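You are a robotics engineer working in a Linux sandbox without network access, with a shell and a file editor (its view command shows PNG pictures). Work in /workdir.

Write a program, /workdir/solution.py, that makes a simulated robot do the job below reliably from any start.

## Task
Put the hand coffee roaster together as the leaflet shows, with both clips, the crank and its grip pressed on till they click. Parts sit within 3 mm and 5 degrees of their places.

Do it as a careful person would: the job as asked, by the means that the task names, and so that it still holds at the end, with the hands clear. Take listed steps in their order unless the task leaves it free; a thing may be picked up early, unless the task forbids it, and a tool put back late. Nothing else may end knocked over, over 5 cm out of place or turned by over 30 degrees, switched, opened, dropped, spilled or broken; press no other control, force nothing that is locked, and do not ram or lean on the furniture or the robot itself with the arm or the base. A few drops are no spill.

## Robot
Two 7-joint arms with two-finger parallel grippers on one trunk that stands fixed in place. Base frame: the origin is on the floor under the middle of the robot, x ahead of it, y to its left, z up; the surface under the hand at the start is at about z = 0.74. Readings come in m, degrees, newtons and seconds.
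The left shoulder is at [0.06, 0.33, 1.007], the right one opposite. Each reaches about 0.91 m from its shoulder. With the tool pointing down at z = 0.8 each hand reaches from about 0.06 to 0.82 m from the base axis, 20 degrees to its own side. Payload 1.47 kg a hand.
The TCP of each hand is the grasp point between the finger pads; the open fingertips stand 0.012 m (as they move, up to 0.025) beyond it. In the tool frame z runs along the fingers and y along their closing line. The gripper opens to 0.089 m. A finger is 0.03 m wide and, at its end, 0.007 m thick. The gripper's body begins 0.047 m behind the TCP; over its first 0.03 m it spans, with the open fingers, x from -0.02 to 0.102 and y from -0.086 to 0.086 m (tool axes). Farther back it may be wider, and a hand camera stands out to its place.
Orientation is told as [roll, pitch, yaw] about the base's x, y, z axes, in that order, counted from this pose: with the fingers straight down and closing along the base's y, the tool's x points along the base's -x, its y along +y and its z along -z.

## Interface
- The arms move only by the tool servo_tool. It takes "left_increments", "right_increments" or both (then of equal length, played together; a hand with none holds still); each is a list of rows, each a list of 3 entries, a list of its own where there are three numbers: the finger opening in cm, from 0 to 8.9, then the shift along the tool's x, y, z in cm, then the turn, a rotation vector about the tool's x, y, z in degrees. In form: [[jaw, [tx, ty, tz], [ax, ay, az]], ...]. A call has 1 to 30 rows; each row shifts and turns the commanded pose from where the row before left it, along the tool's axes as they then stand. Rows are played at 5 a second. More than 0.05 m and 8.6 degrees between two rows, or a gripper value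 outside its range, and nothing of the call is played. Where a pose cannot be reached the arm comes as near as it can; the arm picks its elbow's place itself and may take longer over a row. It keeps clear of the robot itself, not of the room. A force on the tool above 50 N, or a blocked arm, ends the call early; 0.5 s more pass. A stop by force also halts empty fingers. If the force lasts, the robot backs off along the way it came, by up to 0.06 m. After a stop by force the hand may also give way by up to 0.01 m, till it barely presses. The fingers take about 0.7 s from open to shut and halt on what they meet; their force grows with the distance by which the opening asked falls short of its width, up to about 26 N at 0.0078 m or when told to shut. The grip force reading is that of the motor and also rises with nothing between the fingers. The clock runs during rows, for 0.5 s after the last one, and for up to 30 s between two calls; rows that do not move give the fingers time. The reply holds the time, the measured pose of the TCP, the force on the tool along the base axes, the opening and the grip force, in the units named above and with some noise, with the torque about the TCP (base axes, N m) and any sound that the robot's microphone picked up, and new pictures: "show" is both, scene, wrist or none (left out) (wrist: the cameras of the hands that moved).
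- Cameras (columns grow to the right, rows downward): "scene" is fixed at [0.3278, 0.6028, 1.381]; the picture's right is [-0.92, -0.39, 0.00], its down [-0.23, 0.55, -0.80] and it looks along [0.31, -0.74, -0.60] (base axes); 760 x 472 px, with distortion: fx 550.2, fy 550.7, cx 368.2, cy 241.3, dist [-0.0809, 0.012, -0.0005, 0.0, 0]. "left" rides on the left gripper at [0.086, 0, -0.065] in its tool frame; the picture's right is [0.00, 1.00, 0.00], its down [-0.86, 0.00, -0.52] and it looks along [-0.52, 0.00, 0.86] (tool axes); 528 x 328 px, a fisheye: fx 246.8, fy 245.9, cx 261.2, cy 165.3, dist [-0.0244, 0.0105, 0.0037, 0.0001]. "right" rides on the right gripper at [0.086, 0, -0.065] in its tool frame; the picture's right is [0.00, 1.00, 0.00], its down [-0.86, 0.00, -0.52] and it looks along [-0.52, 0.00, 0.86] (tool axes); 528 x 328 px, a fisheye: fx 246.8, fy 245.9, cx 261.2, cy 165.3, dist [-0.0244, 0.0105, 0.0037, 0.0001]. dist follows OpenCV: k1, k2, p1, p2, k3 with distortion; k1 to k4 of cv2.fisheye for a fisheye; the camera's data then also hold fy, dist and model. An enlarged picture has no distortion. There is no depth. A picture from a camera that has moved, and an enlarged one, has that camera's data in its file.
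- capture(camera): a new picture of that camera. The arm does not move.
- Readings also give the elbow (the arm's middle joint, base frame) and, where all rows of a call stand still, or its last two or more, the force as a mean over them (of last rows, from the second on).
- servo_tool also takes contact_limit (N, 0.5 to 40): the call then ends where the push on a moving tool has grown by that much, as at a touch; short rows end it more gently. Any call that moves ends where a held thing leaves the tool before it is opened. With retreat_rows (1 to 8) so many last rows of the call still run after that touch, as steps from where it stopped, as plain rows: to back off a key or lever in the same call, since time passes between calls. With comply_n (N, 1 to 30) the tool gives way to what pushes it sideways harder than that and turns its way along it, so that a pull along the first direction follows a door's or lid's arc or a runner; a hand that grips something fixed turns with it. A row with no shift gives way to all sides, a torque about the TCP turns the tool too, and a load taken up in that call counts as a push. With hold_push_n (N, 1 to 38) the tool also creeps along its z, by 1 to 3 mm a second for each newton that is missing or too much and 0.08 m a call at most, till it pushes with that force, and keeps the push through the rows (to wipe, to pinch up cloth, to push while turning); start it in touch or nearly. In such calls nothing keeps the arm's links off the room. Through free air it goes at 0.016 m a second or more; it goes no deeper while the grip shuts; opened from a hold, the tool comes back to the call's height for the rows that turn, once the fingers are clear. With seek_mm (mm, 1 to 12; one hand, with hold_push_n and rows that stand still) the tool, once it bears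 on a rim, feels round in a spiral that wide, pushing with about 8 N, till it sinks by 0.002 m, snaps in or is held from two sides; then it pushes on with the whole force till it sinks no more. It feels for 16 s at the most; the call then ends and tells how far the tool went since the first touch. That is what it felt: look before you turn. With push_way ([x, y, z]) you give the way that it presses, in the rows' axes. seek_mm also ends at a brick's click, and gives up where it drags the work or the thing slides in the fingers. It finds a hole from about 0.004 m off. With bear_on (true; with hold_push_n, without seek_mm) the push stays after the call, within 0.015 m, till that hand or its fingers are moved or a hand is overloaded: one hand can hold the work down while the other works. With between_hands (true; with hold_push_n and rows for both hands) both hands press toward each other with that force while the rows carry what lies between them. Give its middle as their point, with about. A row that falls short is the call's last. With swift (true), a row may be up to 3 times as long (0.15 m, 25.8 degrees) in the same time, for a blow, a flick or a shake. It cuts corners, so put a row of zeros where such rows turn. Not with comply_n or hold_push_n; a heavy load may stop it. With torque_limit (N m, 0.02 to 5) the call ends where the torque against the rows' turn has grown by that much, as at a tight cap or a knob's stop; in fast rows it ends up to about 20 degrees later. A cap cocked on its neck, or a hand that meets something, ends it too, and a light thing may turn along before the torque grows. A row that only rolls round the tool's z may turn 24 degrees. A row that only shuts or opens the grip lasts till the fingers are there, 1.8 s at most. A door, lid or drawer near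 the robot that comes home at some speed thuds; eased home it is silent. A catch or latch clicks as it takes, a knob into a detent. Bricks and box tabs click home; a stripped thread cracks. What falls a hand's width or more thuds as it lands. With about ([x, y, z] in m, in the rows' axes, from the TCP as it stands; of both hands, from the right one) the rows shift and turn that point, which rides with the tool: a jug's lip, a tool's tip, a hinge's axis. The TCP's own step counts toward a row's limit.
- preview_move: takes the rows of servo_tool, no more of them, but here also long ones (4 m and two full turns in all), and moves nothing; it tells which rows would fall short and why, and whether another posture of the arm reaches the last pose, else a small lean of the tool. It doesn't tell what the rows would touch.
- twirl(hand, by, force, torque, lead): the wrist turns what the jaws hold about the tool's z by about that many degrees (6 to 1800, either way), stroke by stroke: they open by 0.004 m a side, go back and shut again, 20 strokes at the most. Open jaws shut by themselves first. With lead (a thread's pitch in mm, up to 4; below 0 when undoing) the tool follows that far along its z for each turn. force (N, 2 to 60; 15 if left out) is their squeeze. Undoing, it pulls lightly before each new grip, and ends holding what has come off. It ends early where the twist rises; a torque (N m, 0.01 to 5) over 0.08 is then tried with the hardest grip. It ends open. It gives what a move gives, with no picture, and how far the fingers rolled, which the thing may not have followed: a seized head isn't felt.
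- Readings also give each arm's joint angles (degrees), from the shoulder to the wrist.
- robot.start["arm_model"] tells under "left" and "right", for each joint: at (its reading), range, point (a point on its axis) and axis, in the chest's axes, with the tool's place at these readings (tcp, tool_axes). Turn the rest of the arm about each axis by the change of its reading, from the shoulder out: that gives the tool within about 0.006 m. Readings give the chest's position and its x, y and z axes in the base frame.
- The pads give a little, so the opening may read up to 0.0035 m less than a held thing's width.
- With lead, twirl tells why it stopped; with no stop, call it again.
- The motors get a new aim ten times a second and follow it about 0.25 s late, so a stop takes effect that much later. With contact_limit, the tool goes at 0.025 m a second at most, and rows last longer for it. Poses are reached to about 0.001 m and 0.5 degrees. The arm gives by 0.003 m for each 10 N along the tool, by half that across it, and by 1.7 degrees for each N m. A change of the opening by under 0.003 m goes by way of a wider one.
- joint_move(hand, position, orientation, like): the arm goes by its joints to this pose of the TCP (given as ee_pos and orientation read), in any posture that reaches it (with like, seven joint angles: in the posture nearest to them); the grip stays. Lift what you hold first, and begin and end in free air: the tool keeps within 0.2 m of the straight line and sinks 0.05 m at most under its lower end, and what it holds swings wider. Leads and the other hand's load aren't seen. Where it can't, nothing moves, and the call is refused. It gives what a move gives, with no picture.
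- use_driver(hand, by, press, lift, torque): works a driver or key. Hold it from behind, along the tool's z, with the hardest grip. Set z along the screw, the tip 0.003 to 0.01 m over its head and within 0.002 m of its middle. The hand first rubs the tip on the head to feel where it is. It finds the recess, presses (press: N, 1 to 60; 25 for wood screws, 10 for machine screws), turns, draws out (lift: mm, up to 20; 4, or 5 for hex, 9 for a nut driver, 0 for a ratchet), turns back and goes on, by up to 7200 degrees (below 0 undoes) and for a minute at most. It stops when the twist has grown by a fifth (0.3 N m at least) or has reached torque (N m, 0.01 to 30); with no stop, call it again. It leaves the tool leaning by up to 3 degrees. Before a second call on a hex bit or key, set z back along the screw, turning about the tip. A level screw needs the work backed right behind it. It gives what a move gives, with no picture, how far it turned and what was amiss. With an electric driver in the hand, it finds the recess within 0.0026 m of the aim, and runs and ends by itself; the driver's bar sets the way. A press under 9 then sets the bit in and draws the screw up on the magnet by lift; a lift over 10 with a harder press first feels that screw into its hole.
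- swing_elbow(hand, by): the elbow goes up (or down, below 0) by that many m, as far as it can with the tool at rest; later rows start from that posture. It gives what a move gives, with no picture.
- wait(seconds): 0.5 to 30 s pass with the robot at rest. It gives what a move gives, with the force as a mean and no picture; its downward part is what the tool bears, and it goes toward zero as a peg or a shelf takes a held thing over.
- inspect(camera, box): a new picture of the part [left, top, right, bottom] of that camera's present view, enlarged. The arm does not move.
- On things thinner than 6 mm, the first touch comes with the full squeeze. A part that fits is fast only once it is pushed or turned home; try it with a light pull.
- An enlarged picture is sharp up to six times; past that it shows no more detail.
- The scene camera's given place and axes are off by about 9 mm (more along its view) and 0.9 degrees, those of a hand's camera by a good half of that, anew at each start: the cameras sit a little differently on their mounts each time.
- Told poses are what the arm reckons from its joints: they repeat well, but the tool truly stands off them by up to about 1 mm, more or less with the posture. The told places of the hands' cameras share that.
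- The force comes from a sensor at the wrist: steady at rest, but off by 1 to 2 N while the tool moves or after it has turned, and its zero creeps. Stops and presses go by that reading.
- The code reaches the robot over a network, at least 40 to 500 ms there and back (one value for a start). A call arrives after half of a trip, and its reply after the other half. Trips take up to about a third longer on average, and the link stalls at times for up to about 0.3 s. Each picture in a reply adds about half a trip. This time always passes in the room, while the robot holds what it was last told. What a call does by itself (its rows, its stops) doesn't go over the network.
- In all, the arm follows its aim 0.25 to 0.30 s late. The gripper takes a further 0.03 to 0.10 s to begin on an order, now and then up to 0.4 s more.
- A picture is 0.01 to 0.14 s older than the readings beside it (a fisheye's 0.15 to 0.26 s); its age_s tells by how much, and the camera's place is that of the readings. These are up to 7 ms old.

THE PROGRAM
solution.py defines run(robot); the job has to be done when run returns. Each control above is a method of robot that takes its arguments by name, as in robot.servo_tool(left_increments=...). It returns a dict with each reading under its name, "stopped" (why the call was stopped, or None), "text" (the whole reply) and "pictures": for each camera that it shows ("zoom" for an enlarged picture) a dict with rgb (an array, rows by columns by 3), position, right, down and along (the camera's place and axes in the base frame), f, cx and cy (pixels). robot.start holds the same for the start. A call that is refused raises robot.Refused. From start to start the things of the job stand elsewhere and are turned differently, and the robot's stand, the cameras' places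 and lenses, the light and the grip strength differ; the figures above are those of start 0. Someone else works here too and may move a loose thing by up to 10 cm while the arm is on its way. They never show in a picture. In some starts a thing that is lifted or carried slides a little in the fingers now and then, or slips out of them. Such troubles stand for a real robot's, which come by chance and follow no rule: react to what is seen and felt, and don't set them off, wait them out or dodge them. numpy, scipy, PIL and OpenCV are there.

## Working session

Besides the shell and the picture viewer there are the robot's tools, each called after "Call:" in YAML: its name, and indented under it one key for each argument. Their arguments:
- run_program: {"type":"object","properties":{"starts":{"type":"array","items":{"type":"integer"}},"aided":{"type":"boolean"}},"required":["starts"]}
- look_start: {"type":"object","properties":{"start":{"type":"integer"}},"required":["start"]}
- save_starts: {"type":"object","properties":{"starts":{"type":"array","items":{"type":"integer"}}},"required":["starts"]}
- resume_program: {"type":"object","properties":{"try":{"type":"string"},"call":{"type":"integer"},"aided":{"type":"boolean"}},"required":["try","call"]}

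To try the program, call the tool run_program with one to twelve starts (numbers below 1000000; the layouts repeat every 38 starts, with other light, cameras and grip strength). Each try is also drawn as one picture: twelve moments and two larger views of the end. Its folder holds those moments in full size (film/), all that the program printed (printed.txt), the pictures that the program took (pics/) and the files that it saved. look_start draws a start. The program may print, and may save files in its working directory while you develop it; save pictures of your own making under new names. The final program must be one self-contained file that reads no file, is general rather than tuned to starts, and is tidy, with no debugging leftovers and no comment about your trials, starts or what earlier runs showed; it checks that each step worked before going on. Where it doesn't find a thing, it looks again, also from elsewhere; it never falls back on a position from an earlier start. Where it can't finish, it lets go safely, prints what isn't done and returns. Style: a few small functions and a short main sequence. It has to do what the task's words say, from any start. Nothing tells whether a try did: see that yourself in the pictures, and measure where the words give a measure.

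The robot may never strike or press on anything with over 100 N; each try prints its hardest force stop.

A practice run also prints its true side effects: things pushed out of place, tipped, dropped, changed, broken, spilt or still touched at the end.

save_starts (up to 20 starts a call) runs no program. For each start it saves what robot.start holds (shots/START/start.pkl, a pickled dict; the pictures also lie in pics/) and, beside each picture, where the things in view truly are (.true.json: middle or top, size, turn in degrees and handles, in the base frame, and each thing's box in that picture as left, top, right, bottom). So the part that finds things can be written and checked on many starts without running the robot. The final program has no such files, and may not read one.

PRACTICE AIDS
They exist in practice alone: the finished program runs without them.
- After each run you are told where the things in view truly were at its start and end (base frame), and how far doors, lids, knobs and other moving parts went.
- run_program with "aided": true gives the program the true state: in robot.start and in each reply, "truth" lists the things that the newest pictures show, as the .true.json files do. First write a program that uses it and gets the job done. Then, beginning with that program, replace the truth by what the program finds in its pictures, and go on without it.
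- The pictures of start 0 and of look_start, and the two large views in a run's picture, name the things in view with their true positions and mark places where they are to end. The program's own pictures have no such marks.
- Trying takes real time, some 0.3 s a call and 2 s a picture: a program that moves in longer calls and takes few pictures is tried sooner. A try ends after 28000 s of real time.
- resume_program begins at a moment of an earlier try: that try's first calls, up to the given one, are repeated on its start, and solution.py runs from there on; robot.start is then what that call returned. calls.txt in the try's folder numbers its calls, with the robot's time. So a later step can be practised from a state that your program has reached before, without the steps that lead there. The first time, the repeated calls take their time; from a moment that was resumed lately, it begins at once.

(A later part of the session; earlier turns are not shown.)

```bash
cd /workdir && cat src/c_view.py src/d_find.py
```

```text
# ---------------------------------------------------------------- pictures

def sample(image, pixels):
    grid = pixels.astype(np.float32).reshape(-1, 2)
    rows = np.pad(grid, ((0, -len(grid) % 512), (0, 0))).reshape(-1, 512, 2)
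    values = cv2.remap(image, rows, None, cv2.INTER_LINEAR)
    return values.reshape(-1, image.shape[2])[:len(grid)].reshape(*pixels.shape[:-1], -1)


def told_camera(picture):
    axes = np.array([picture['right'], picture['down'], picture['along']]).T
    return frame(1000 * np.array(picture['position']), Rotation.from_matrix(axes).as_matrix())


class View:
    """An enlarged picture of a hand's camera, with that camera's pose."""

    def __init__(self, picture, gap, correction):
        self.picture, self.f, self.centre = picture, picture['f'], np.array([picture['cx'], picture['cy']])
        self.tone, self.blurred = np.log(picture['rgb'].astype(np.float32) + 25), {}
        self.tool = told_camera(picture) @ inv(MOUNT)
        self.fingers, self.knuckles = fingers(self.tool, gap), fingers(self.tool, gap, KNUCKLE)
        self.limbs = [*self.fingers, *self.knuckles, Thing(PALM, self.tool)]
        self.correct(correction)

    def correct(self, correction):
        self.camera, self.drift = told_camera(self.picture) @ correction, np.eye(4)
        self.eye = self.camera[:3, 3]

    def anchor(self, motion):
        """Moves the camera so that things which it showed as moved by this motion are in their places."""
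        self.camera, self.drift = inv(motion) @ self.camera, inv(motion) @ self.drift
        self.eye = self.camera[:3, 3]

    def pixels(self, points):
        seen = (points - self.eye) @ self.camera[:3, :3]
        return self.f * seen[..., :2] / seen[..., 2:] + self.centre

    def shows(self, pixels, border=4):
        return ((pixels > border) & (pixels < np.array(self.tone.shape[1::-1]) - 1 - border)).all(-1)

    def scale(self, point):
        """Pixels to a millimetre at this point."""
        return self.f / ((point - self.eye) @ self.camera[:3, 2])

    def trace(self, points, tangents):
        """Pixels of edge points and the edges' normals in the picture."""
        pixels = self.pixels(points)
        along = self.pixels(points + 0.1 * tangents) - pixels
        return pixels, unit(along[..., ::-1] * (1, -1))

    def edges(self, things, others=()):
        """Points and tangents of the things' edges, as far as the picture shows them."""
        points, tangents = outlines(things, self.eye, [*others, *self.fingers, *self.knuckles])
        shown = self.shows(self.pixels(points))
        return points[shown], tangents[shown]

    def mask(self, things):
        """An image that is one where these things are."""
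        mask = np.zeros(self.tone.shape[:2], np.float32)
        for corners in (apply(thing.pose, solid.corners) for thing in things for solid in thing.shape.solids):
            if ((corners - self.eye) @ self.camera[:3, 2]).min() > 5:
                cv2.fillConvexPoly(mask, cv2.convexHull(self.pixels(corners).round().astype(np.int32)), 1)
        return mask

    def contrast(self, pixels, normals, blur):
        if blur not in self.blurred:
            self.blurred[blur] = slope_products(self.tone, blur)
        return across(sample(self.blurred[blur], pixels), normals[..., 0], normals[..., 1])


def slope_products(tone, blur):
    smooth = cv2.GaussianBlur(tone, (0, 0), blur)
    slopes = [cv2.Sobel(smooth, -1, *order) * blur / 8 for order in ((1, 0), (0, 1))]
    return np.dstack([cv2.transform(slopes[a] * slopes[b], np.full((1, 3), 1 / 3)) for a, b in ((0, 0), (0, 1), (1, 1))])


def across(products, nx, ny):
    """How strongly the colour changes along this normal, less how strongly it does square to it."""
    xx, xy, yy = np.moveaxis(products, -1, 0)
    power = np.maximum(xx * (nx * nx) + xy * (2 * nx * ny) + yy * (ny * ny), 0)
    return np.maximum(np.sqrt(power) - np.sqrt(np.maximum(xx + yy - power, 0)), 0)


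def saturate(contrast):
    return contrast ** 2 / (contrast ** 2 + 0.02 ** 2)


def beside_colour(tone, colour, reach):
    """A weight that is greatest near this colour, and near glare that may hide it."""
    red, green, blue = np.moveaxis(tone, -1, 0)
    features = np.stack([red - blue, red - green, green], axis=-1)
    match = ((features > colour[0]) & (features < colour[1])).all(-1) | (red > 5.55)
    return 0.3 + 0.7 * cv2.dilate(match.astype(np.float32), np.ones((reach, reach)))


def nearest_edges(view, pixels, normals, reach):
    """For each point: the step along its normal to the likeliest edge, and that edge's weight."""
    steps = np.linspace(-2.5, 2.5, 2 * int(5 * reach) + 1) * reach
    profile = view.contrast(pixels[:, None] + normals[:, None] * steps[:, None], normals[:, None], 1.0)
    before, here, after = profile[:, :-2], profile[:, 1:-1], profile[:, 2:]
    merit = saturate(here) * (here >= before) * (here > after) * np.exp(-0.5 * (steps[1:-1] / reach) ** 2)
    k = np.arange(len(pixels)), merit.argmax(1)
    fine = 0.5 * (after[k] - before[k]) / np.maximum(2 * here[k] - before[k] - after[k], 1e-6)
    return steps[k[1] + 1] + fine.clip(-0.5, 0.5) * (steps[1] - steps[0]), merit[k]


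def fit_edges(shots, motion, freedom, reaches=(4, 3, 2, 2, 1.5, 1.2)):
    """The numbers x for which motion(x, view) lays the outlines onto the edges in the views.

    shots holds (view, points, tangents); freedom tells how far each number is likely to stray
    from zero. Also gives the support: the share of the outlines that the pictures bear out.
    """
    freedom = np.array(freedom, float)
    x, steps = np.zeros(len(freedom)), np.diag(freedom) * 1e-3
    for reach in reaches:
        matrix, pull, merits = np.eye(len(x)), -x / np.maximum(freedom, 1e-9), []
        for view, points, tangents in shots:
            pose = motion(x, view)
            pixels, normals = view.trace(apply(pose, points), tangents @ pose[:3, :3].T)
            miss, merit = nearest_edges(view, pixels, normals, reach)
            slopes = 1e3 * np.array([dot(view.pixels(apply(motion(x + s, view), points)) - pixels, normals)
                                     for s in steps])
            weighted = slopes * merit / (3 * reach) ** 2
            matrix, pull = matrix + weighted @ slopes.T, pull + weighted @ miss
            merits.append(merit)
        x += np.linalg.solve(matrix, pull) * freedom
    return x, np.concatenate(merits).mean()


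def best_trial(shots, pivot, spread, steps):
    """Tries motions about the pivot on a grid, and gives the one that puts most outline on edges."""
    radius = max(norm(points - points.mean(0), axis=1).max() for _, points, _ in shots)
    steps = [*steps] + [np.degrees(steps[0] / radius)] * 3
    grid = np.array(list(product(*[np.linspace(-s, s, 2 * int(np.ceil(s / d)) + 1) for s, d in zip(spread, steps)])))
    trials = np.tile(np.eye(4), (len(grid), 1, 1))
    trials[:, :3, :3], trials[:, :3, 3] = Rotation.from_rotvec(grid[:, 3:], degrees=True).as_matrix(), grid[:, :3]
    trials, score = pivot @ trials @ inv(pivot), 0
    axes = trials[:, :3, :3].transpose(0, 2, 1)
    for view, points, tangents in shots:
        k = np.linspace(0, len(points) - 1, min(len(points), 200)).astype(int)
        pixels, normals = view.trace(points[k] @ axes + trials[:, None, :3, 3], tangents[k] @ axes)
        blur = max(1.0, round(0.5 * steps[0] * view.scale(points.mean(0))))
        score = score + saturate(view.contrast(pixels, normals, blur) / 2).mean(1)
    return trials[np.argmax(score * (1 + 0.08 / (1 + ((3 * grid / np.maximum(spread, 1e-9)) ** 2).sum(1))))]


def register(views, things, others, spread, freedom, pivot=None):
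    """The motion that takes these things to where the views show them, and its support.

    spread bounds the search and freedom the fit after it, as nudges of the pivot.
    """
    pivot = shift(*things[0].middle) if pivot is None else pivot
    facing = [view for view in views if view.shows(view.pixels(things[0].corners)).any()]
    shots = [shot for shot in ((view, *view.edges(things, others)) for view in facing) if len(shot[1]) > 30]
    if not shots:
        return np.eye(4), 0.0
    rough = best_trial(shots, pivot, spread, [max(spread[:3]) / 8 + 0.2] * 3)
    x, support = fit_edges(shots, lambda x, _: rough @ pivot @ nudge(x) @ inv(pivot), freedom)
    return rough @ pivot @ nudge(x) @ inv(pivot), support


# ---------------------------------------------------------------- finding parts

CORNER, CELL, CELLS, WAYS = np.array([230.0, -470.0]), 1.5, (492, 630), 8
XS, YS = np.meshgrid(*[start + CELL * np.arange(count) for start, count in zip(CORNER, CELLS)])


def cells_at(points):
    return np.clip(((points[..., :2] - CORNER) / CELL + 0.5).astype(int), 0, np.subtract(CELLS, 1))


def value_under(points, chart):
    cells = cells_at(points)
    return chart[cells[..., 1], cells[..., 0]]


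def distances(things):
    """A chart of how far it is to the nearest of these things."""
    free = np.ones(CELLS[::-1], np.uint8)
    for thing in things:
        cv2.fillConvexPoly(free, cv2.convexHull(cells_at(thing.corners).astype(np.int32)), 0)
    return CELL * np.minimum(cv2.distanceTransform(free, cv2.DIST_L2, 3), 1e3)


def charted(view, image, border=cv2.BORDER_CONSTANT):
    """An image of this view as it falls on the table."""
    table = view.camera[:3, :3].T @ np.c_[np.eye(3)[:, :2] * CELL, np.r_[CORNER, TABLE] - view.eye]
    lens = np.array([[view.f, 0, view.centre[0]], [0, view.f, view.centre[1]], [0, 0, 1]])
    return cv2.warpPerspective(image, lens @ table, CELLS, flags=cv2.INTER_LINEAR | cv2.WARP_INVERSE_MAP, borderMode=border)


def edge_charts(view, colour, others, blur):
    """For each of several directions: the edges beside this colour (real part) and what is in sight (imaginary part)."""
    tone, shown = charted(view, view.tone, cv2.BORDER_REPLICATE), charted(view, 1 - view.mask([*others, *view.limbs[:4]]))
    shown[[0, -1]] = shown[:, [0, -1]] = 0
    products, gate = slope_products(tone, 0.7), beside_colour(tone, colour, 3) * shown
    charts = [cv2.GaussianBlur(saturate(across(products, np.cos(a), np.sin(a)) / 1.5) * gate, (0, 0), blur / CELL)
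              for a in np.pi * np.arange(WAYS, dtype=np.float32) / WAYS]
    return np.array([(chart - 0.7 * cv2.blur(chart, (int(6 * blur),) * 2) + 1j) * shown for chart in charts])


def votes(shape, attitudes, xs, ys, eye, charts):
    """For each attitude and each place on this grid: the sums of the charts along the four quarters of the outline."""
    middles = apply(attitudes, shape.middle[None])
    ways = np.einsum('aji,aj->ai', attitudes[:, :3, :3], unit(eye - middles[:, 0] - (xs.mean(), ys.mean(), 0)))
    points, tangents = np.stack([shape.sketch(*way) for way in np.round(5 * ways).tolist()], axis=1)
    points, tangents = apply(attitudes, points), tangents @ attitudes[:, :3, :3].swapaxes(1, 2)
    order = np.arctan2(*(points - middles).T[:2]).T.argsort(1)[..., None]
    points, tangents = [np.take_along_axis(values, order, 1) for values in (points, tangents)]
    normals = np.cross(tangents, points + (xs.mean(), ys.mean(), 0) - eye)
    way = np.round(np.arctan2(normals[..., 1], normals[..., 0]) / np.pi * WAYS).astype(int) % WAYS
    gain = (eye[2] - TABLE) / (eye[2] - points[..., 2:])
    i, j = [np.clip(((points[..., k, None] + grid - eye[k]) * gain + eye[k] - CORNER[k]) / CELL + 0.5, 0, CELLS[k] - 1).astype(int)
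            for k, grid in enumerate((xs, ys))]
    rows = (way[..., None] * CELLS[1] + j) * CELLS[0]
    return charts.take(i[..., None] + rows[..., None, :]).reshape(len(attitudes), 4, -1, len(xs), len(ys)).mean(2)


def sightings(views, shape, colour, attitudes, others, allowed):
    """Poses, the likeliest first, at which the views show this shape in one of these attitudes."""
    step, found = max(2, shape.radius / 18), []
    charts = [edge_charts(view, colour, others, step / 2) for view in views]
    for x, y in product(np.arange(XS.min(), XS.max(), 18 * step), np.arange(YS.min(), YS.max(), 18 * step)):
        xs, ys = x + step * np.arange(18), y + step * np.arange(18)
        places = np.dstack(np.meshgrid(xs, ys, indexing='ij'))
        seeing = [(view.eye, chart) for view, chart in zip(views, charts) if value_under(places, chart[0]).imag.any()]
        if seeing and value_under(places, allowed).any():
            sums = sum(votes(shape, attitudes, xs, ys, *seen) for seen in seeing)
            scores = (np.maximum(sums.real, 0) / (sums.imag + 0.3)).prod(1) * value_under(places, allowed)
            k, i, j = np.unravel_index(scores.argmax(), scores.shape)
            found.append((scores.max() ** 0.25, shift(xs[i], ys[j]) @ attitudes[k]))
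    return sorted(found, key=lambda entry: -entry[0])


def turned(shape, attitude, turns):
    """The attitude at all headings, about the shape's middle and lying on the table."""
    corners = apply(attitude, shape.corners)
    centred = shift(*-apply(attitude, shape.middle)[:2], TABLE - corners[:, 2].min()) @ attitude
    step = np.degrees(1.3 * max(2, shape.radius / 18) / shape.radius)
    return np.array([turn(z=yaw) @ centred for yaw in np.arange(0, 360 / turns if turns < ROUND else 1, step)])


def level(pose):
    """The pose set down flat on the table."""
    return shift(*pose[:2, 3], TABLE) @ turn(z=heading(pose))


def warmths(views):
    """A chart of the least warmth of colour that any view shows."""
    least = np.full(CELLS[::-1], np.nan, np.float32)
    for view in views:
        warmth, shown = charted(view, view.tone[..., 0] - view.tone[..., 2]), charted(view, 1 - view.mask(view.limbs[:4])) > 0.99
        least = np.fmin(least, np.where(shown, cv2.blur(warmth, (3, 3)), np.nan))
    return least


def leaflet_slopes(warmth):
    """A chart of the heights of the two leaflets, which lean side by side at the back and are warmer than the table."""
    level = np.nanpercentile(warmth, 30)
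    slopes = np.nan_to_num(np.gradient(cv2.GaussianBlur(np.clip(warmth, level, level + 0.3), (0, 0), 1.5)))
    rim = [(0, y, 0, 0, 1) for y in range(0, 420, 5)] + [(x, y, 0, 1 - y / 210, 0) for x in range(0, 60, 3) for y in (0, 420)]
    rim = np.array(rim)
    poses = np.array([shift(x, y) @ turn(z=yaw) for x, y, yaw in product(range(740, 921, 3), range(-450, -80, 4), range(-6, 7))])
    points = apply(poses, rim[:, :3])
    best = poses[np.argmax(value_under(points, slopes[0]) @ rim[:, 3] + value_under(points, slopes[1]) @ rim[:, 4])]
    x, y, _ = np.moveaxis(apply(inv(best), np.dstack([XS, YS, 0 * XS])), -1, 0)
    x = np.where(y > 585, XS - best[0, 3] + 10, np.where(abs(y - 210) < 215, x + 2, x - 120))
    return np.maximum(1.8 * x, 0)


def has_label(views, base):
    """How much brighter than the rest of that side the place of the FRONT label is."""
    xs, zs = np.meshgrid(np.arange(-45, 45.1, 0.5), np.arange(3, 7.1, 0.5))
    points, marks = apply(base, np.dstack([xs, np.full(xs.shape, -46.5), zs])), [0.0]
    for view in views:
        if angle(unit(view.eye - points[0, 90]), -base[:3, 1]) < 78:
            light = sample(view.tone, view.pixels(points))[..., 1].mean(0)
            marks.append(light[abs(xs[0]) < 12].mean() - np.median(light[abs(xs[0]) > 18]))
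    return max(marks)
```

```bash
cd /workdir && cat src/e_hand.py src/f_plan.py
```

```text
# ---------------------------------------------------------------- the arms

WIDE = 88.9


class Hand:
    def __init__(self, robot, side):
        self.robot, self.side, self.reply = robot, side, robot.start
        self.sign = 1 if side == 'left' else -1
        self.opening, self.correction, self.matches = WIDE, np.eye(4), []
        self.held, self.grasp, self.clicked = None, None, False

    @property
    def pose(self):
        axes = Rotation.from_euler('xyz', self.reply[f'{self.side}_orientation'], degrees=True).as_matrix()
        return frame(1000 * np.array(self.reply[f'{self.side}_ee_pos']), axes) @ DOWN

    @property
    def gap(self):
        return 1000 * self.reply[f'{self.side}_finger_gap']

    def posture(self, poses):
        """With the elbow up: the stretch from shoulder to wrist, the wrist's bend, and the last joint's spin."""
        axis = poses[..., :3, 2]
        wrist = flange = poses[..., :3, 3] - 247 * axis - (60, 330 * self.sign, 1007)
        for _ in range(5):
            stretch = norm(wrist, axis=-1)
            elbow = np.arccos(np.clip((stretch ** 2 + 351 ** 2 - 298 ** 2) / (2 * 351 * stretch), -1, 1))
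            slope = (np.arcsin(wrist[..., 2] / stretch) - elbow - np.radians(12.7))[..., None]
            forearm = unit(wrist * (1, 1, 0)) * np.cos(slope) + np.sin(slope) * (0, 0, 1)
            side = unit(forearm - axis * dot(forearm, axis)[..., None])
            wrist = flange - 76 * side
        bend = angle(forearm, axis) * np.sign(dot(side, unit(wrist * (1, 1, 0))) + 0.5)
        return stretch, bend, np.degrees(np.arctan2(dot(side, poses[..., :3, 1]), dot(side, poses[..., :3, 0])))

    def strain(self, poses):
        """What it costs to hold these poses; infinite where the arm cannot."""
        stretch, bend, spin = self.posture(poses)
        able = (stretch > 230) & (stretch < 636) & (bend > 14) & (bend < 150) & (abs(spin) < 163)
        able &= poses[..., 1, 3] * self.sign > -180
        return np.where(able, ((stretch - 440) / 190) ** 4 + (spin / 160) ** 6 + (18 / bend) ** 4, np.inf)

    def bones(self, pose):
        """Points along the middle of the hand and the forearm."""
        flange = apply(pose, (0, 0, -247))
        elbow = (flange + (60, 330 * self.sign, 1007)) / 2 + (0, 0, 200)
        return np.r_[np.linspace(apply(pose, (0, 0, -90)), flange, 5), np.linspace(flange, elbow, 8)]

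    def spun(self, pose, spin):
        return pose @ turn(z=self.posture(pose)[2] - spin)

    def play(self, poses, rests=0, **options):
        """Sends the hand through the poses, one to a row; tells whether nothing stopped it."""
        steps = [offset(inv(a) @ b) for a, b in zip([self.pose, *poses], poses)] + [np.zeros(6)] * rests
        rows = [[self.opening / 10, (step[:3] / 10).tolist(), step[3:].tolist()] for step in steps]
        for k in range(0, len(rows), 30):
            self.reply = self.robot.servo_tool(**{f'{self.side}_increments': rows[k:k + 30]}, **options)
            self.clicked |= 'snap' in self.reply['text']
            if self.reply['stopped']:
                return False
        return True

    def move(self, *goals, pace=42, rests=1, **options):
        poses = [p for a, b in zip([self.pose, *goals], goals) for p in steps_between(a, b, pace)]
        return self.play(poses, rests, **options)

    def set_opening(self, opening):
        self.opening = min(opening, WIDE)
        self.play([], rests=2)

    def unfold(self, pose):
        """Goes to the pose by the joints, into the posture with the elbow up."""
        x, y = pose[:2, 3] - (60, 330 * self.sign)
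        like = [-self.sign * np.degrees(np.arctan2(y, x)), -20, 0, 140, 0, 60, self.sign * self.posture(pose)[2]]
        angles = Rotation.from_matrix((pose @ DOWN)[:3, :3]).as_euler('xyz', degrees=True)
        self.reply = self.robot.joint_move(hand=self.side, position=(pose[:3, 3] / 1000).tolist(),
                                           orientation=angles.tolist(), like=[float(a) for a in like])

    def look(self, point, radius):
        """An enlarged picture of what lies within this radius of the point."""
        lens = self.robot.start['pictures'][self.side]
        ray = apply(inv(self.pose @ MOUNT), point)
        centre = lens['f'] * np.arctan2(norm(ray[:2]), ray[2]) * unit(ray[:2]) + (lens['cx'], lens['cy'])
        half = np.clip(lens['f'] * np.arctan2(radius, norm(ray)), 44, 150)
        centre = np.clip(centre, half, np.array(lens['rgb'].shape[1::-1]) - half)
        reply = self.robot.inspect(camera=self.side, box=np.r_[centre - half, centre + half].astype(int).tolist())
        return View(reply['pictures']['zoom'], self.gap, self.correction)


class Bench:
    """The two hands, and all that is known of the table."""

    def __init__(self, robot):
        self.hands = [Hand(robot, side) for side in ('left', 'right')]
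        self.things, self.base = [], None
        self.ground = np.full(CELLS[::-1], TABLE + 1.5, np.float32)

    def other(self, hand):
        return self.hands[hand is self.hands[0]]

    def family(self, thing):
        """The thing with all that it holds."""
        return [thing, *[other for other in self.things if other.holder is thing]]

    def rest(self, things):
        return [other for other in self.things if other not in things]

    def carry(self, thing, motion):
        for member in self.family(thing):
            member.pose = motion @ member.pose

    def heights(self, without):
        heights = self.ground.copy()
        for thing in self.rest(without):
            for solid in thing.shape.solids:
                (left, near), (right, far) = [cells_at(f(apply(thing.pose, solid.corners), 0)) for f in (np.min, np.max)]
                cells = np.s_[near:far + 1, left:right + 1]
                starts = apply(inv(thing.pose), np.c_[XS[cells].ravel(), YS[cells].ravel(), np.full(XS[cells].size, 2e3)])
                tops = 2e3 - solid.first_hit(starts, -thing.pose[2:3, :3])
                heights[cells] = np.maximum(heights[cells], tops.reshape(XS[cells].shape))
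        return heights


def widened(heights, margin):
    return cv2.dilate(heights, cv2.getStructuringElement(cv2.MORPH_ELLIPSE, (2 * int(margin / CELL) + 1,) * 2))


def route(bench, hand, goal):
    """Poses on the way to the goal, raised over all that stands in between; the last joint keeps off its stop."""
    start, held = hand.pose, [hand.held] if hand.held else []
    spins, way = hand.posture(np.array([start, goal]))[2], goal[:3, 3] - start[:3, 3]
    swing = unit(np.cross(start[:3, 2], goal[:3, 2])) * angle(start[:3, 2], goal[:3, 2])
    count = int(max(norm(way) / 36, np.hypot(norm(swing), spins[1] - spins[0]) / 7)) + 2
    poses = np.array([hand.spun(shift(*start[:3, 3] + s * way) @ turn(*s * swing) @ frame(axes=start[:3, :3]),
                                spins[0] + s * (spins[1] - spins[0])) for s in np.linspace(0, 1, count)])
    points = np.concatenate([gripper(0, WIDE)[::3], *[apply(hand.grasp, t.shape.points[::5]) for t in held]])
    points = apply(poses, points)
    heights = np.maximum(widened(bench.heights(held), 20), TABLE + 25)
    lifts = np.maximum((value_under(points, heights) + 18 - points[..., 2]).max(1), 0)
    poses[:, 2, 3] += maximum_filter1d(lifts, 3)
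    return [*poses, goal]


def travel(bench, hand, goal):
    hand.move(*route(bench, hand, goal), pace=48, rests=2)
    if hand.held:
        check_hold(hand)
    if norm(offset(inv(goal) @ hand.pose)) > 4 and not hand.reply['stopped']:
        hand.move(goal, rests=2)
    if norm(offset(inv(goal) @ hand.pose)) > 4:
        raise Trouble(f'the {hand.side} hand does not get to its place')


def check_hold(hand):
    hand.held.pose = hand.pose @ hand.grasp
    if hand.gap < 1:
        raise Trouble(f'the {hand.held.shape.name} has slipped out of the fingers')


def park(bench, hand):
    """Takes the hand out of the other's way."""
    place = shift(310, 420 * hand.sign, 1000)
    if norm(hand.pose[:3, 3] - place[:3, 3]) > 20:
        travel(bench, hand, hand.spun(place @ DOWN, np.clip(hand.posture(hand.pose)[2], -120, 120)))


BEARINGS = np.array([turn(z=yaw) @ turn(y=pitch) @ DOWN @ shift(*-MOUNT[:3, 3])
                     for pitch in (0, 15, 30, 45) for yaw in range(0, 360, 10)])


def vantages(bench, hand, eyes, target):
    """For those of these eyes that the hand's camera can get to: the handiest pose with the target in view, and its cost."""
    other, heights, found = bench.other(hand), widened(bench.heights([]), 25), []
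    for eye in eyes:
        poses = shift(*eye) @ BEARINGS
        aside = angle((poses @ MOUNT)[:, :3, 2], unit(np.subtract(target, eye)))
        costs = hand.strain(poses) + np.where(aside < 35, (aside / 18) ** 2, np.inf) + 8 * (1 + poses[:, 2, 2])
        costs += abs(hand.posture(poses)[2] - hand.posture(hand.pose)[2]) / 200
        pose = poses[costs.argmin()]
        points = apply(pose, gripper(0, WIDE)[::3])
        if (costs.min() < np.inf and (points[:, 2] > value_under(points, heights) + 25).all()
                and cdist(hand.bones(pose), other.bones(other.pose)).min() > 210):
            found.append((pose, costs.min()))
    return found


def tour(bench, hand, eyes, target, radius):
    """Views of the target from those of these eyes that the hand gets to."""
    park(bench, bench.other(hand))
    poses, views = [pose for pose, _ in vantages(bench, hand, eyes, target)], []
    for pose in sorted(poses, key=lambda pose: hand.posture(pose)[2], reverse=bool(hand.posture(hand.pose)[2] > 0)):
        travel(bench, hand, pose)
        views.append(hand.look(target, radius))
    return views


# ---------------------------------------------------------------- choosing a grasp

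SLACK, EASE, HOVER = 8.0, 4.0, 55.0


@dataclass
class Plan:
    """Which hand takes a part, its poses at the part and at the part's next place, and the part's width there."""
    hand: Hand
    pick: np.ndarray
    place: np.ndarray
    width: float


@lru_cache
def grasps(part):
    """For each pinch of the part: its width, the hand's poses on the part, and what each of them costs."""
    found = []
    for rank, (centre, width) in enumerate(part.pinches):
        sheet = np.array(list(product(range(-40, 41), (width / 2 - 0.4,), range(-40, 41))))
        patch = apply(centre, sheet[part.distance(apply(centre, sheet)) < 0])
        hand, poses, costs = gripper(width + 1, width + 1)[::2], [], []
        for tilt, flip, depth, side in product(range(-180, 180, 10), (0, 180) if len(part.symmetries) == 1 else (0,),
                                               (3, 5, 7, 9, 12, 16, 22, 30), (0, -8, 8)):
            pose = centre @ turn(y=180 + tilt) @ turn(z=flip) @ shift(side, 0, depth - fingertip(width))
            x, _, z = (apply(inv(pose), patch) - (0, 0, fingertip(width))).T
            pressed = -z[(abs(x) < 13) & (z < -2.5) & (z > -38)]
            near = apply(pose, hand)
            near = near[((near > part.low - 1) & (near < part.high + 1)).all(1)]
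            if len(pressed) > 12 and pressed.mean() > 3.5 and (part.distance(near) > 0).all():
                poses.append(pose)
                costs.append(20 / np.sqrt(len(pressed)) + 14 / (pressed.mean() - 2.5)
                             + depth / 20 + abs(side) / 8 + abs(tilt) / 15 + np.sqrt(rank))
        found.append((width, np.array(poses), np.array(costs)))
    return found


def crowding(poses, width, slack, maps):
    """What the nearness of other things costs at these poses; infinite where the hand would touch one."""
    hand, costs = gripper(width, min(width + slack, WIDE)), np.full(poses.shape[:-2], np.inf)
    bulky = np.clip(-hand[:, 2] / 40, 0, 1)
    for k in np.flatnonzero((poses[..., 2, 2] < -0.1).any(1)):
        usable = poses[k, :, 2, 2] < -0.1
        points = apply(poses[k, usable].astype(np.float32), hand)
        cells = cells_at(points)
        cells = cells[..., 1] * CELLS[0] + cells[..., 0]
        touches = [(heights.ravel()[cells] + 0.8 + margin * bulky > points[..., 2]).any(1) for margin, heights in maps]
        costs[k, usable] = np.where(touches[0], np.inf, np.sum(touches[1:], axis=0))
    return costs


def plan(bench, hands, thing, target, doubt=0.0, hover=shift(z=HOVER)):
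    """The cheapest way to take the thing from where it is to the target pose, or None; doubt varies the choice."""
    heights = bench.heights(bench.family(thing))
    maps = [(margin, widened(heights, margin)) for margin in (1.5, 4.5, 9, 18)]
    best, chosen = np.inf, None
    for width, poses, costs in grasps(thing.shape):
        ends = [(pose @ thing.shape.symmetries)[:, None] @ poses for pose in (thing.pose, target)]
        room = [crowding(end, width, slack, maps) + doubt * np.random.random(end.shape[:2])
                for end, slack in zip(ends, (SLACK, EASE))]
        for hand in hands:
            pick, place = [cost + np.maximum(hand.strain(end), hand.strain(back @ end))
                           for cost, end, back in zip(room, ends, (shift(z=HOVER), hover))]
            totals = costs + pick.min(0) + place.min(0)
            k = totals.argmin()
            if totals[k] < best:
                spins = [hand.posture(end[:, k])[2] for end in ends]
                i = (pick[:, k] + abs(spins[0] - hand.posture(hand.pose)[2]) / 300).argmin()
                j = (place[:, k] + abs(spins[1] - spins[0][i]) / 300).argmin()
                best, chosen = totals[k], Plan(hand, ends[0][i, k], ends[1][j, k], width)
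    return chosen


def open_spots(bench, thing, poses):
    """For each of these poses of the thing: how far it would stay from everything else."""
    room = np.where(bench.ground > TABLE + 5, 0, distances(bench.rest(bench.family(thing))))
    points = lattice(*zip(thing.shape.low, thing.shape.high), 10)
    return value_under(apply(poses, points), room).min(1)
```

```bash
cd /workdir && cat src/g_steps.py src/h_main.py
```

```text
# ---------------------------------------------------------------- getting to know the table

def calibrate_on_fingers(hand):
    """Finds how the camera sits on its mount from the look of the fingers; gives what was matched."""
    views = []
    for opening, radius in ((40, 30), (WIDE, 56)):
        hand.set_opening(opening)
        views.append(hand.look(apply(hand.pose, (0, 0, fingertip(opening) - 14)), radius))
    camera, shots = views[0].camera, [(view, *view.edges(view.fingers)) for view in views]
    rough = best_trial(shots, camera, (12, 12, 9, 0, 0, 0), (1.2, 1.2, 3))
    x, _ = fit_edges(shots, lambda x, _: rough @ camera @ nudge(x) @ inv(camera), (3, 3, 3, 0.4, 0.4, 0.4),
                     (8, 6, 4, 3, 2, 1.5, 1.5))
    motion = rough @ camera @ nudge(x) @ inv(camera)
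    hand.correction = inv(camera) @ inv(motion) @ camera @ hand.correction
    hand.matches = [(view, points[::4], view.pixels(apply(motion, points[::4]))) for view, points, _ in shots]


def calibrate_on_base(bench, hand):
    """Refines the camera's mount, and the base's pose, from views of the base's four sides."""
    base, matches = bench.base, []
    eyes = apply(base.pose, [(0, -135, 225), (110, 0, 225), (0, 135, 225), (-110, 0, 225)])
    for view in (views := tour(bench, hand, eyes, base.middle, 105)):
        motion, support = register([view], [base], bench.things, (7, 7, 0, 0, 0, 2), (3, 3, 3, 0.5, 0.5, 1))
        points = view.edges([base], bench.things)[0][::8]
        if support > 0.35:
            matches.append((view, points, view.pixels(apply(motion, points))))
    if len(matches) < 3:
        raise Trouble('the base is not where it was')

    def misses(x):
        errors = [x / (5, 5, 5, 0.6, 0.6, 0.6, 5, 5, 0.5, 3)]
        for seen, pose in ((hand.matches, np.eye(4)), (matches, base.pose @ shift(*x[6:9]) @ turn(z=x[9]) @ inv(base.pose))):
            for view, points, pixels in seen:
                view.correct(hand.correction @ nudge(x[:6]))
                errors.append((view.pixels(apply(pose, points)) - pixels).ravel() * 2 / np.sqrt(len(points)))
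        return np.concatenate(errors)

    x = least_squares(misses, np.zeros(10), loss='soft_l1', f_scale=0.3).x
    hand.correction, base.pose = hand.correction @ nudge(x[:6]), level(base.pose @ shift(*x[6:9]) @ turn(z=x[9]))
    return views


def overlook(bench, hand, x, y, spin):
    """A wide view of the table about this point."""
    pose = hand.spun(shift(x, y, 1050) @ DOWN, spin)
    for _ in range(2):
        pose = hand.spun(shift(*(x, y) + 70 * pose[:2, 0], 1050) @ DOWN, spin)
    while np.isinf(hand.strain(pose)):
        pose = hand.spun(shift(*pose[:2, 3] + 20 * unit((400, 200 * hand.sign) - pose[:2, 3]), 1050) @ DOWN, spin)
    travel(bench, hand, pose)
    return hand.look(apply(pose, (-70, 0, 310)), 185)


def survey(bench, spin=160):
    views = []
    for hand in bench.hands:
        park(bench, bench.other(hand))
        views += [overlook(bench, hand, x, y * hand.sign, -spin * hand.sign)
                  for x, y in ((430, 280), (660, 280), (660, 80), (430, 80))]
    return views


def take_stock(bench):
    """Finds all parts of the kit, looking again from other sides while one is missing."""
    views, missing = [], list(KIT)
    for spin in (160, 90, -90):
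        views += survey(bench, spin)
        for part in list(missing):
            holder = Thing(part, np.eye(4))
            things = [holder, *[Thing(held, pose, holder) for held, pose in part.load]]
            motion = find(views, things, bench.things)
            if motion is not None:
                bench.things += things
                bench.carry(holder, motion)
                missing.remove(part)
        if not missing:
            bench.base, bench.ground = bench.things[0], surroundings(views, bench.things)
            return
    raise Trouble('not found: ' + ', '.join(part.name for part in missing))


def confirm(bench, view, thing):
    """Corrects the pose of a thing on the table from a close view."""
    twist = 0 if thing.shape.round else 170 / thing.shape.radius
    motion, support = register([view], [thing], bench.things, (8, 8, 0, 0, 0, twist), (2, 2, 0.3, 0, 0, twist / 2))
    if support < 0.24:
        raise Trouble(f'the {thing.shape.name} is not where it was')
    bench.carry(thing, motion)


# ---------------------------------------------------------------- handling

def close_on(hand, pose, width):
    """Comes down to the pose and shuts the fingers on what is this wide."""
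    hand.move(shift(z=22) @ pose, pace=25, rests=0)
    if not hand.move(pose, pace=5, contact_limit=5):
        raise Trouble('the fingers met something on the way down')
    hand.move(pose)
    hand.set_opening(0)
    if not width - 4 < hand.gap < width + 2.5 or hand.gap < 1:
        raise Trouble(f'the fingers hold {hand.gap:.0f} mm instead of {width:.0f} mm')


def let_go(hand, width, back):
    hand.held = None
    hand.set_opening(width + EASE)
    hand.move(back @ hand.pose, pace=20, rests=2)


def pick_up(bench, thing, chosen):
    hand, grasp = chosen.hand, inv(chosen.pick) @ thing.pose
    park(bench, bench.other(hand))
    hand.opening = min(chosen.width + SLACK, WIDE)
    travel(bench, hand, shift(z=HOVER) @ chosen.pick)
    confirm(bench, hand.look(thing.middle, thing.shape.radius + 15), thing)
    close_on(hand, thing.pose @ inv(grasp), chosen.width)
    hand.origin, thing.was = hand.pose, thing.pose
    missed = offset(inv(hand.pose) @ thing.pose @ inv(grasp))
    hand.held, hand.grasp, thing.holder = thing, shift(missed[0], 0, missed[2]) @ grasp, None
    hand.move(shift(z=HOVER) @ hand.pose, pace=14, rests=0)
    check_hold(hand)


def put_down(bench, thing, spot):
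    """Moves the thing to this pose on the table; tells whether there was a way to."""
    chosen = plan(bench, bench.hands, thing, spot)
    if chosen is None:
        return False
    hand = chosen.hand
    pick_up(bench, thing, chosen)
    travel(bench, hand, shift(z=HOVER) @ chosen.place)
    hand.move(shift(z=10) @ chosen.place, pace=15, rests=0)
    hand.move(shift(z=-2) @ chosen.place, pace=2, contact_limit=4)
    thing.pose = level(hand.pose @ hand.grasp)
    let_go(hand, chosen.width, shift(z=HOVER))
    return True


def set_up_base(bench):
    """Calibrates both cameras, and sets the base down with its crank end towards the right hand."""
    base = bench.base
    near, far = sorted(bench.hands, key=lambda hand: -hand.sign * base.middle[1])
    park(bench, far)
    views = calibrate_on_base(bench, near)
    base.pose = max((base.pose, base.pose @ turn(z=180)), key=lambda pose: has_label(views, pose))
    spots = np.array([base.pose, *[shift(x, y, TABLE) @ turn(z=yaw) for x, y, yaw in
                                   product(range(420, 561, 10), range(-100, 101, 10), (-90, -100, -110))]])
    astray = norm((spots[:, :2, 3] - (470, 0)) / 90, axis=1) + angle(spots[:, :3, 0], np.array([-0.17, -0.98, 0])) / 25
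    costs = astray ** 2 + 100 / (open_spots(bench, base, spots) + 1)
    if costs[0] > costs.min() + 3 and not put_down(bench, base, spots[costs.argmin()]):
        raise Trouble('no way to turn the base')
    park(bench, near)
    calibrate_on_base(bench, far)


# ---------------------------------------------------------------- the leaflet's steps

@dataclass
class Step:
    """A part, its seat on the base, the kind of part that takes it, and how deep it goes in along its own z.

    A part with a drop is let go that far above its seat; one with a press is pushed home with that force.
    """
    part: Part
    seat: np.ndarray
    taker: Part
    entry: float
    drop: float = 0.0
    press: float = 0.0


LEAFLET = [Step(PAN, shift(z=10), BASE, 18),
           Step(CUP, shift(z=14), PAN, 6),
           Step(WICK, shift(z=17), CUP, 8, drop=17),
           Step(RING, shift(z=36), CUP, 6),
           Step(LID, shift(z=44), RING, 6),
           *[Step(STAND, shift(x, 0, 10) @ ACROSS, BASE, 18) for x in (-62, 62)],
           *[Step(SHIELD, shift(0, y, 10), BASE, 18) for y in (35.4, -35.4)],
           *[Step(BEARING, shift(x, 0, 98) @ ACROSS, STAND, 24) for x in (-62, 62)],
           Step(DRUM, shift(z=106.6), BEARING, 19),
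           *[Step(CLIP, shift(x, 0, 113.1) @ ACROSS, STAND, 8.5, press=30) for x in (-62, 62)],
           Step(CRANK, shift(78.7, 0, 106.6) @ OUTWARD, DRUM, 13.3, press=30),
           Step(GRIP, shift(85, 0, 68.6) @ OUTWARD, CRANK, 20, press=30)]


def takers(bench, step):
    """The parts of the roaster that take this step's part."""
    seat = (bench.base.pose @ step.seat)[None, :3, 3]
    return [t for t in bench.family(bench.base)
            if t.shape is step.taker and t.shape.distance(apply(inv(t.pose), seat)) < 60]


def seat_of(bench, step):
    """The seat's pose, given where the parts that take this one have come to stand."""
    return shift(*np.mean([bench.base.pose[:3, :3] @ thing.astray for thing in takers(bench, step)], axis=0)) @ bench.base.pose @ step.seat


def looseness(things, point, eyes, others):
    """How loosely views from these eyes would fix where this point of the things is."""
    rows = []
    for eye in eyes:
        points, tangents = outlines(things, eye, others)
        normals = unit(np.cross(tangents, points - eye))
        rows += list(np.c_[normals, np.cross(points - point, normals) / 60])
    rows = np.reshape(rows, (-1, 6))
    return np.sqrt(np.trace(inv(rows.T @ rows * things[0].shape.spacing + np.eye(6))[:3, :3]))


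def watch(bench, hand, step):
    """Sends the idle hand to where its camera adds most to that of the busy one."""
    idle, point, own = bench.other(hand), hand.held.middle, (hand.pose @ MOUNT)[:3, 3]
    others = [*bench.things, *limbs(hand.pose, hand.gap)]
    ends = ([hand.held], hand.held.pose[:3, 3]), (takers(bench, step), seat_of(bench, step)[:3, 3])

    def cost(post):
        eye = (post[0] @ MOUNT)[:3, 3]
        doubt = sum(looseness(things, tip, (own, eye), others) for things, tip in ends)
        return doubt + 0.2 / norm(np.cross(unit(eye - point), unit(own - point))) + post[1] / 100 + norm(eye - point) / 1500

    eyes = [point + apply(turn(z=yaw * idle.sign) @ turn(y=-pitch), (distance, 0, 0))
            for yaw, pitch, distance in product(range(30, 151, 15), (24, 38, 55), (330, 420))]
    posts = vantages(bench, idle, eyes, point)
    if not posts:
        raise Trouble('the other hand finds no place to watch from')
    idle.opening = WIDE
    travel(bench, idle, min(posts, key=cost)[0])


def look_at_roaster(bench, hand, step, point):
    """Views of the point by both hands, tied to the parts that take this step's part; corrects the roaster's pose."""
    views = [hand.look(point, 85), bench.other(hand).look(point, 105)]
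    roaster, others = bench.family(bench.base), [*bench.things, *views[0].limbs]
    motion, support = register(views, roaster, others, (4, 4, 0, 0, 0, 1.5), (1, 1, 0, 0, 0, 0.3))
    if support < 0.3:
        raise Trouble('the roaster is not where it was')
    bench.carry(bench.base, motion)
    for view, things in product(views, (roaster, takers(bench, step))):
        view.anchor(register([view], things, others, (1.5, 1.5, 0, 0, 0, 0), (0.7, 0.7, 0.3, 0, 0, 0))[0])
    return views, others


def align(bench, hand, step, taken):
    """The pose of the hand at which the held part would be in its seat, as both cameras see the two."""
    hand.grasp, thing = taken, hand.held
    check_hold(hand)
    views, others = look_at_roaster(bench, hand, step, (thing.middle + (bench.base.pose @ step.seat)[:3, 3]) / 2)
    motion, support = register(views, [thing.moved(views[0].drift)], others, (7, 0, 7, 0, 10, 0),
                               (1, 1, 1, 0.4, 1, 0.4), pivot=hand.pose @ shift(z=fingertip(hand.gap) - 6))
    if support < 0.3:
        raise Trouble(f'the {step.part.name} is not in the fingers as it was')
    hand.grasp = inv(views[0].drift @ hand.pose) @ motion @ views[0].drift @ thing.pose
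    goals = inv(views[0].drift) @ seat_of(bench, step) @ shift(z=step.drop) @ step.part.symmetries @ inv(hand.grasp)
    return max(goals, key=lambda goal: np.trace(goal[:3, :3].T @ hand.pose[:3, :3]))


def insert(bench, hand, step, way):
    """Brings the held part into its seat, backing out and looking again where it catches."""
    taken = hand.grasp
    goal = align(bench, hand, step, taken)
    for attempt in range(5):
        mouth = shift(*-way * (step.entry + 4))
        hand.move(mouth @ goal, pace=5, rests=2, contact_limit=6)
        goal = align(bench, hand, step, taken)
        goal = goal @ shift(*np.random.normal(0, 0.15 * attempt, 3))
        hand.move(mouth @ goal, rests=1)
        hand.move(mouth @ goal, shift(*way * (0 if step.drop else 2.5)) @ goal, pace=2.5, contact_limit=3.5)
        check_hold(hand)
        short = (goal - hand.pose)[:3, 3] @ way
        if short < (step.entry - 3 if step.press else 2):
            return goal
    raise Trouble(f'the {step.part.name} stops {short:.0f} mm short of its seat')


def press_home(bench, hand, step, goal, way):
    """Pushes the part on till it clicks; the other hand holds the drum against a push from the side."""
    sideways = abs(way[2]) < 0.5
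    for force in (6, step.press):
        if not hand.clicked:
            if sideways and force > 6:
                park(bench, bench.other(hand))
                steady_drum(bench, bench.other(hand))
            hand.move(shift(*way * ((goal - hand.pose)[:3, 3] @ way + force / 2)) @ hand.pose, pace=1.5, contact_limit=force)


def steady_drum(bench, hand):
    """Takes hold of the drum from above, with the camera away from the crank."""
    drum = next(thing for thing in bench.things if thing.shape is DRUM)
    pose = drum.pose @ shift(-20, 0, fingertip(56) - 12) @ DOWN
    hand.opening = 56 + SLACK
    travel(bench, hand, shift(z=HOVER) @ pose)
    close_on(hand, pose, 56)


def look_around(bench, point, radius, hands):
    """Views of the point from three sides, by the nearer hand."""
    middle = np.array([min(point[0], 680), point[1], point[2]])
    return tour(bench, hands[0], [middle + apply(turn(z=yaw), (110, 0, 260)) for yaw in (60, 180, 300)], point, radius)


def search(bench, thing):
    """Finds a thing again that is not where it was thought to be."""
    root = thing.holder if thing.holder not in (None, bench.base) else thing
    family, near = bench.family(root), np.r_[root.middle[:2], TABLE]
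    views = look_around(bench, near, 140, sorted(bench.hands, key=lambda hand: -hand.sign * near[1]))
    local = [t.moved(inv(root.pose)) for t in family]
    pose = find(views, local, bench.rest(family), near) if root.shape not in (STAND, SHIELD, DRUM) else None
    if pose is None:
        raise Trouble(f'the {thing.shape.name} is lost')
    bench.carry(root, pose @ inv(root.pose))


def free_hands(bench):
    for hand in sorted(bench.hands, key=lambda hand: hand.held is not None):
        if hand.held and hand.gap > 1:
            park(bench, bench.other(hand))
            hand.move(shift(z=HOVER) @ hand.pose, pace=10)
            check_hold(hand)
            travel(bench, hand, shift(z=HOVER) @ hand.origin)
            hand.move(shift(z=8) @ hand.origin, pace=15, rests=2)
            hand.move(shift(z=-2) @ hand.origin, pace=2, contact_limit=4)
            hand.held.pose = hand.pose @ hand.grasp
        if hand.opening == 0:
            let_go(hand, hand.gap + 4, shift(z=HOVER))


def do_step(bench, step):
    thing = min((t for t in bench.things if t.shape is step.part and t.holder is not bench.base), key=lambda t: t.middle[0])
    for attempt in range(3):
        try:
            return fit_part(bench, step, thing, attempt)
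        except Trouble as trouble:
            print(trouble)
            free_hands(bench)
            search(bench, thing)
    raise Trouble(f'the {step.part.name} is not in its place')


def fit_part(bench, step, thing, attempt):
    lift = shift(z=step.drop)
    target = bench.base.pose @ step.seat @ lift
    way = -target[:3, 2]
    sideways, back = abs(way[2]) < 0.5, shift(*-way * (step.entry + 25))
    hands = bench.hands[1:] if sideways else bench.hands
    chosen = plan(bench, hands, thing, target, attempt, hover=back)
    if chosen is None:
        for yaw in range(0, 360, 45):
            spots = np.array([shift(x, y, TABLE) @ turn(z=yaw) for x in range(340, 621, 20) for y in range(-260, 1, 20)])
            spot = spots[open_spots(bench, thing, spots).argmax()]
            was, thing.pose = thing.pose, spot
            onward, thing.pose = plan(bench, hands, thing, target, hover=back), was
            if onward and put_down(bench, thing, spot):
                break
        chosen = plan(bench, hands, thing, target, hover=back)
    if chosen is None:
        raise Trouble(f'no way to take the {step.part.name} to its seat')
    hand, idle = chosen.hand, bench.other(chosen.hand)
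    pick_up(bench, thing, chosen)
    if sideways:
        travel(bench, hand, shift(*-way * 30) @ back @ chosen.place)
        hand.move(back @ chosen.place, rests=2)
    else:
        travel(bench, hand, back @ chosen.place)
    check_hold(hand)
    watch(bench, hand, step)
    hand.clicked = False
    goal = insert(bench, hand, step, way)
    if step.press:
        press_home(bench, hand, step, goal, way)
    thing.pose = seat_of(bench, step)
    let_go(hand, chosen.width, shift(*-way * HOVER))
    if idle.opening == 0:
        let_go(idle, 56, shift(z=HOVER))
    if step.part is CLIP and not hand.clicked:
        tap(bench, hand, thing, step)
    check_seated(bench, hand, step, thing)


def tap(bench, hand, thing, step):
    """Presses on the part's top with the shut fingers."""
    top = apply(thing.pose, (0, 0, thing.shape.high[2] + fingertip(0)))
    poses = [shift(*top) @ turn(z=heading(thing.pose) + yaw) @ DOWN for yaw in (0, 180)]
    pose = min(poses, key=hand.strain)
    hand.opening = 0
    travel(bench, hand, shift(z=30) @ pose)
    hand.move(shift(z=12) @ pose, rests=1)
    for force in (15, 25, 38):
        if not hand.clicked:
            hand.move(shift(z=-15) @ pose, pace=1.5, contact_limit=force)
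    hand.move(shift(z=HOVER) @ pose, pace=20, rests=2)
    hand.set_opening(40)


def check_seated(bench, hand, step, thing):
    views, others = look_at_roaster(bench, hand, step, thing.middle)
    thing.pose = seat_of(bench, step)
    motion, support = register(views, [thing], others, (2, 2, 3, 0, 0, 0), (1, 1, 1, 0.5, 0.5, 0.5))
    thing.pose = shift(*(apply(motion, thing.middle) - thing.middle) * (1, 1, 0)) @ thing.pose
    thing.holder, thing.astray = bench.base, (inv(bench.base.pose) @ thing.pose - step.seat)[:3, 3]


def run(robot):
    bench = Bench(robot)
    try:
        for hand in bench.hands:
            hand.unfold(hand.spun(shift(310, 420 * hand.sign, 1000) @ DOWN, -120 * hand.sign))
            calibrate_on_fingers(hand)
        take_stock(bench)
        set_up_base(bench)
        for step in LEAFLET:
            do_step(bench, step)
    except Trouble as trouble:
        print('Not done:', trouble)
```

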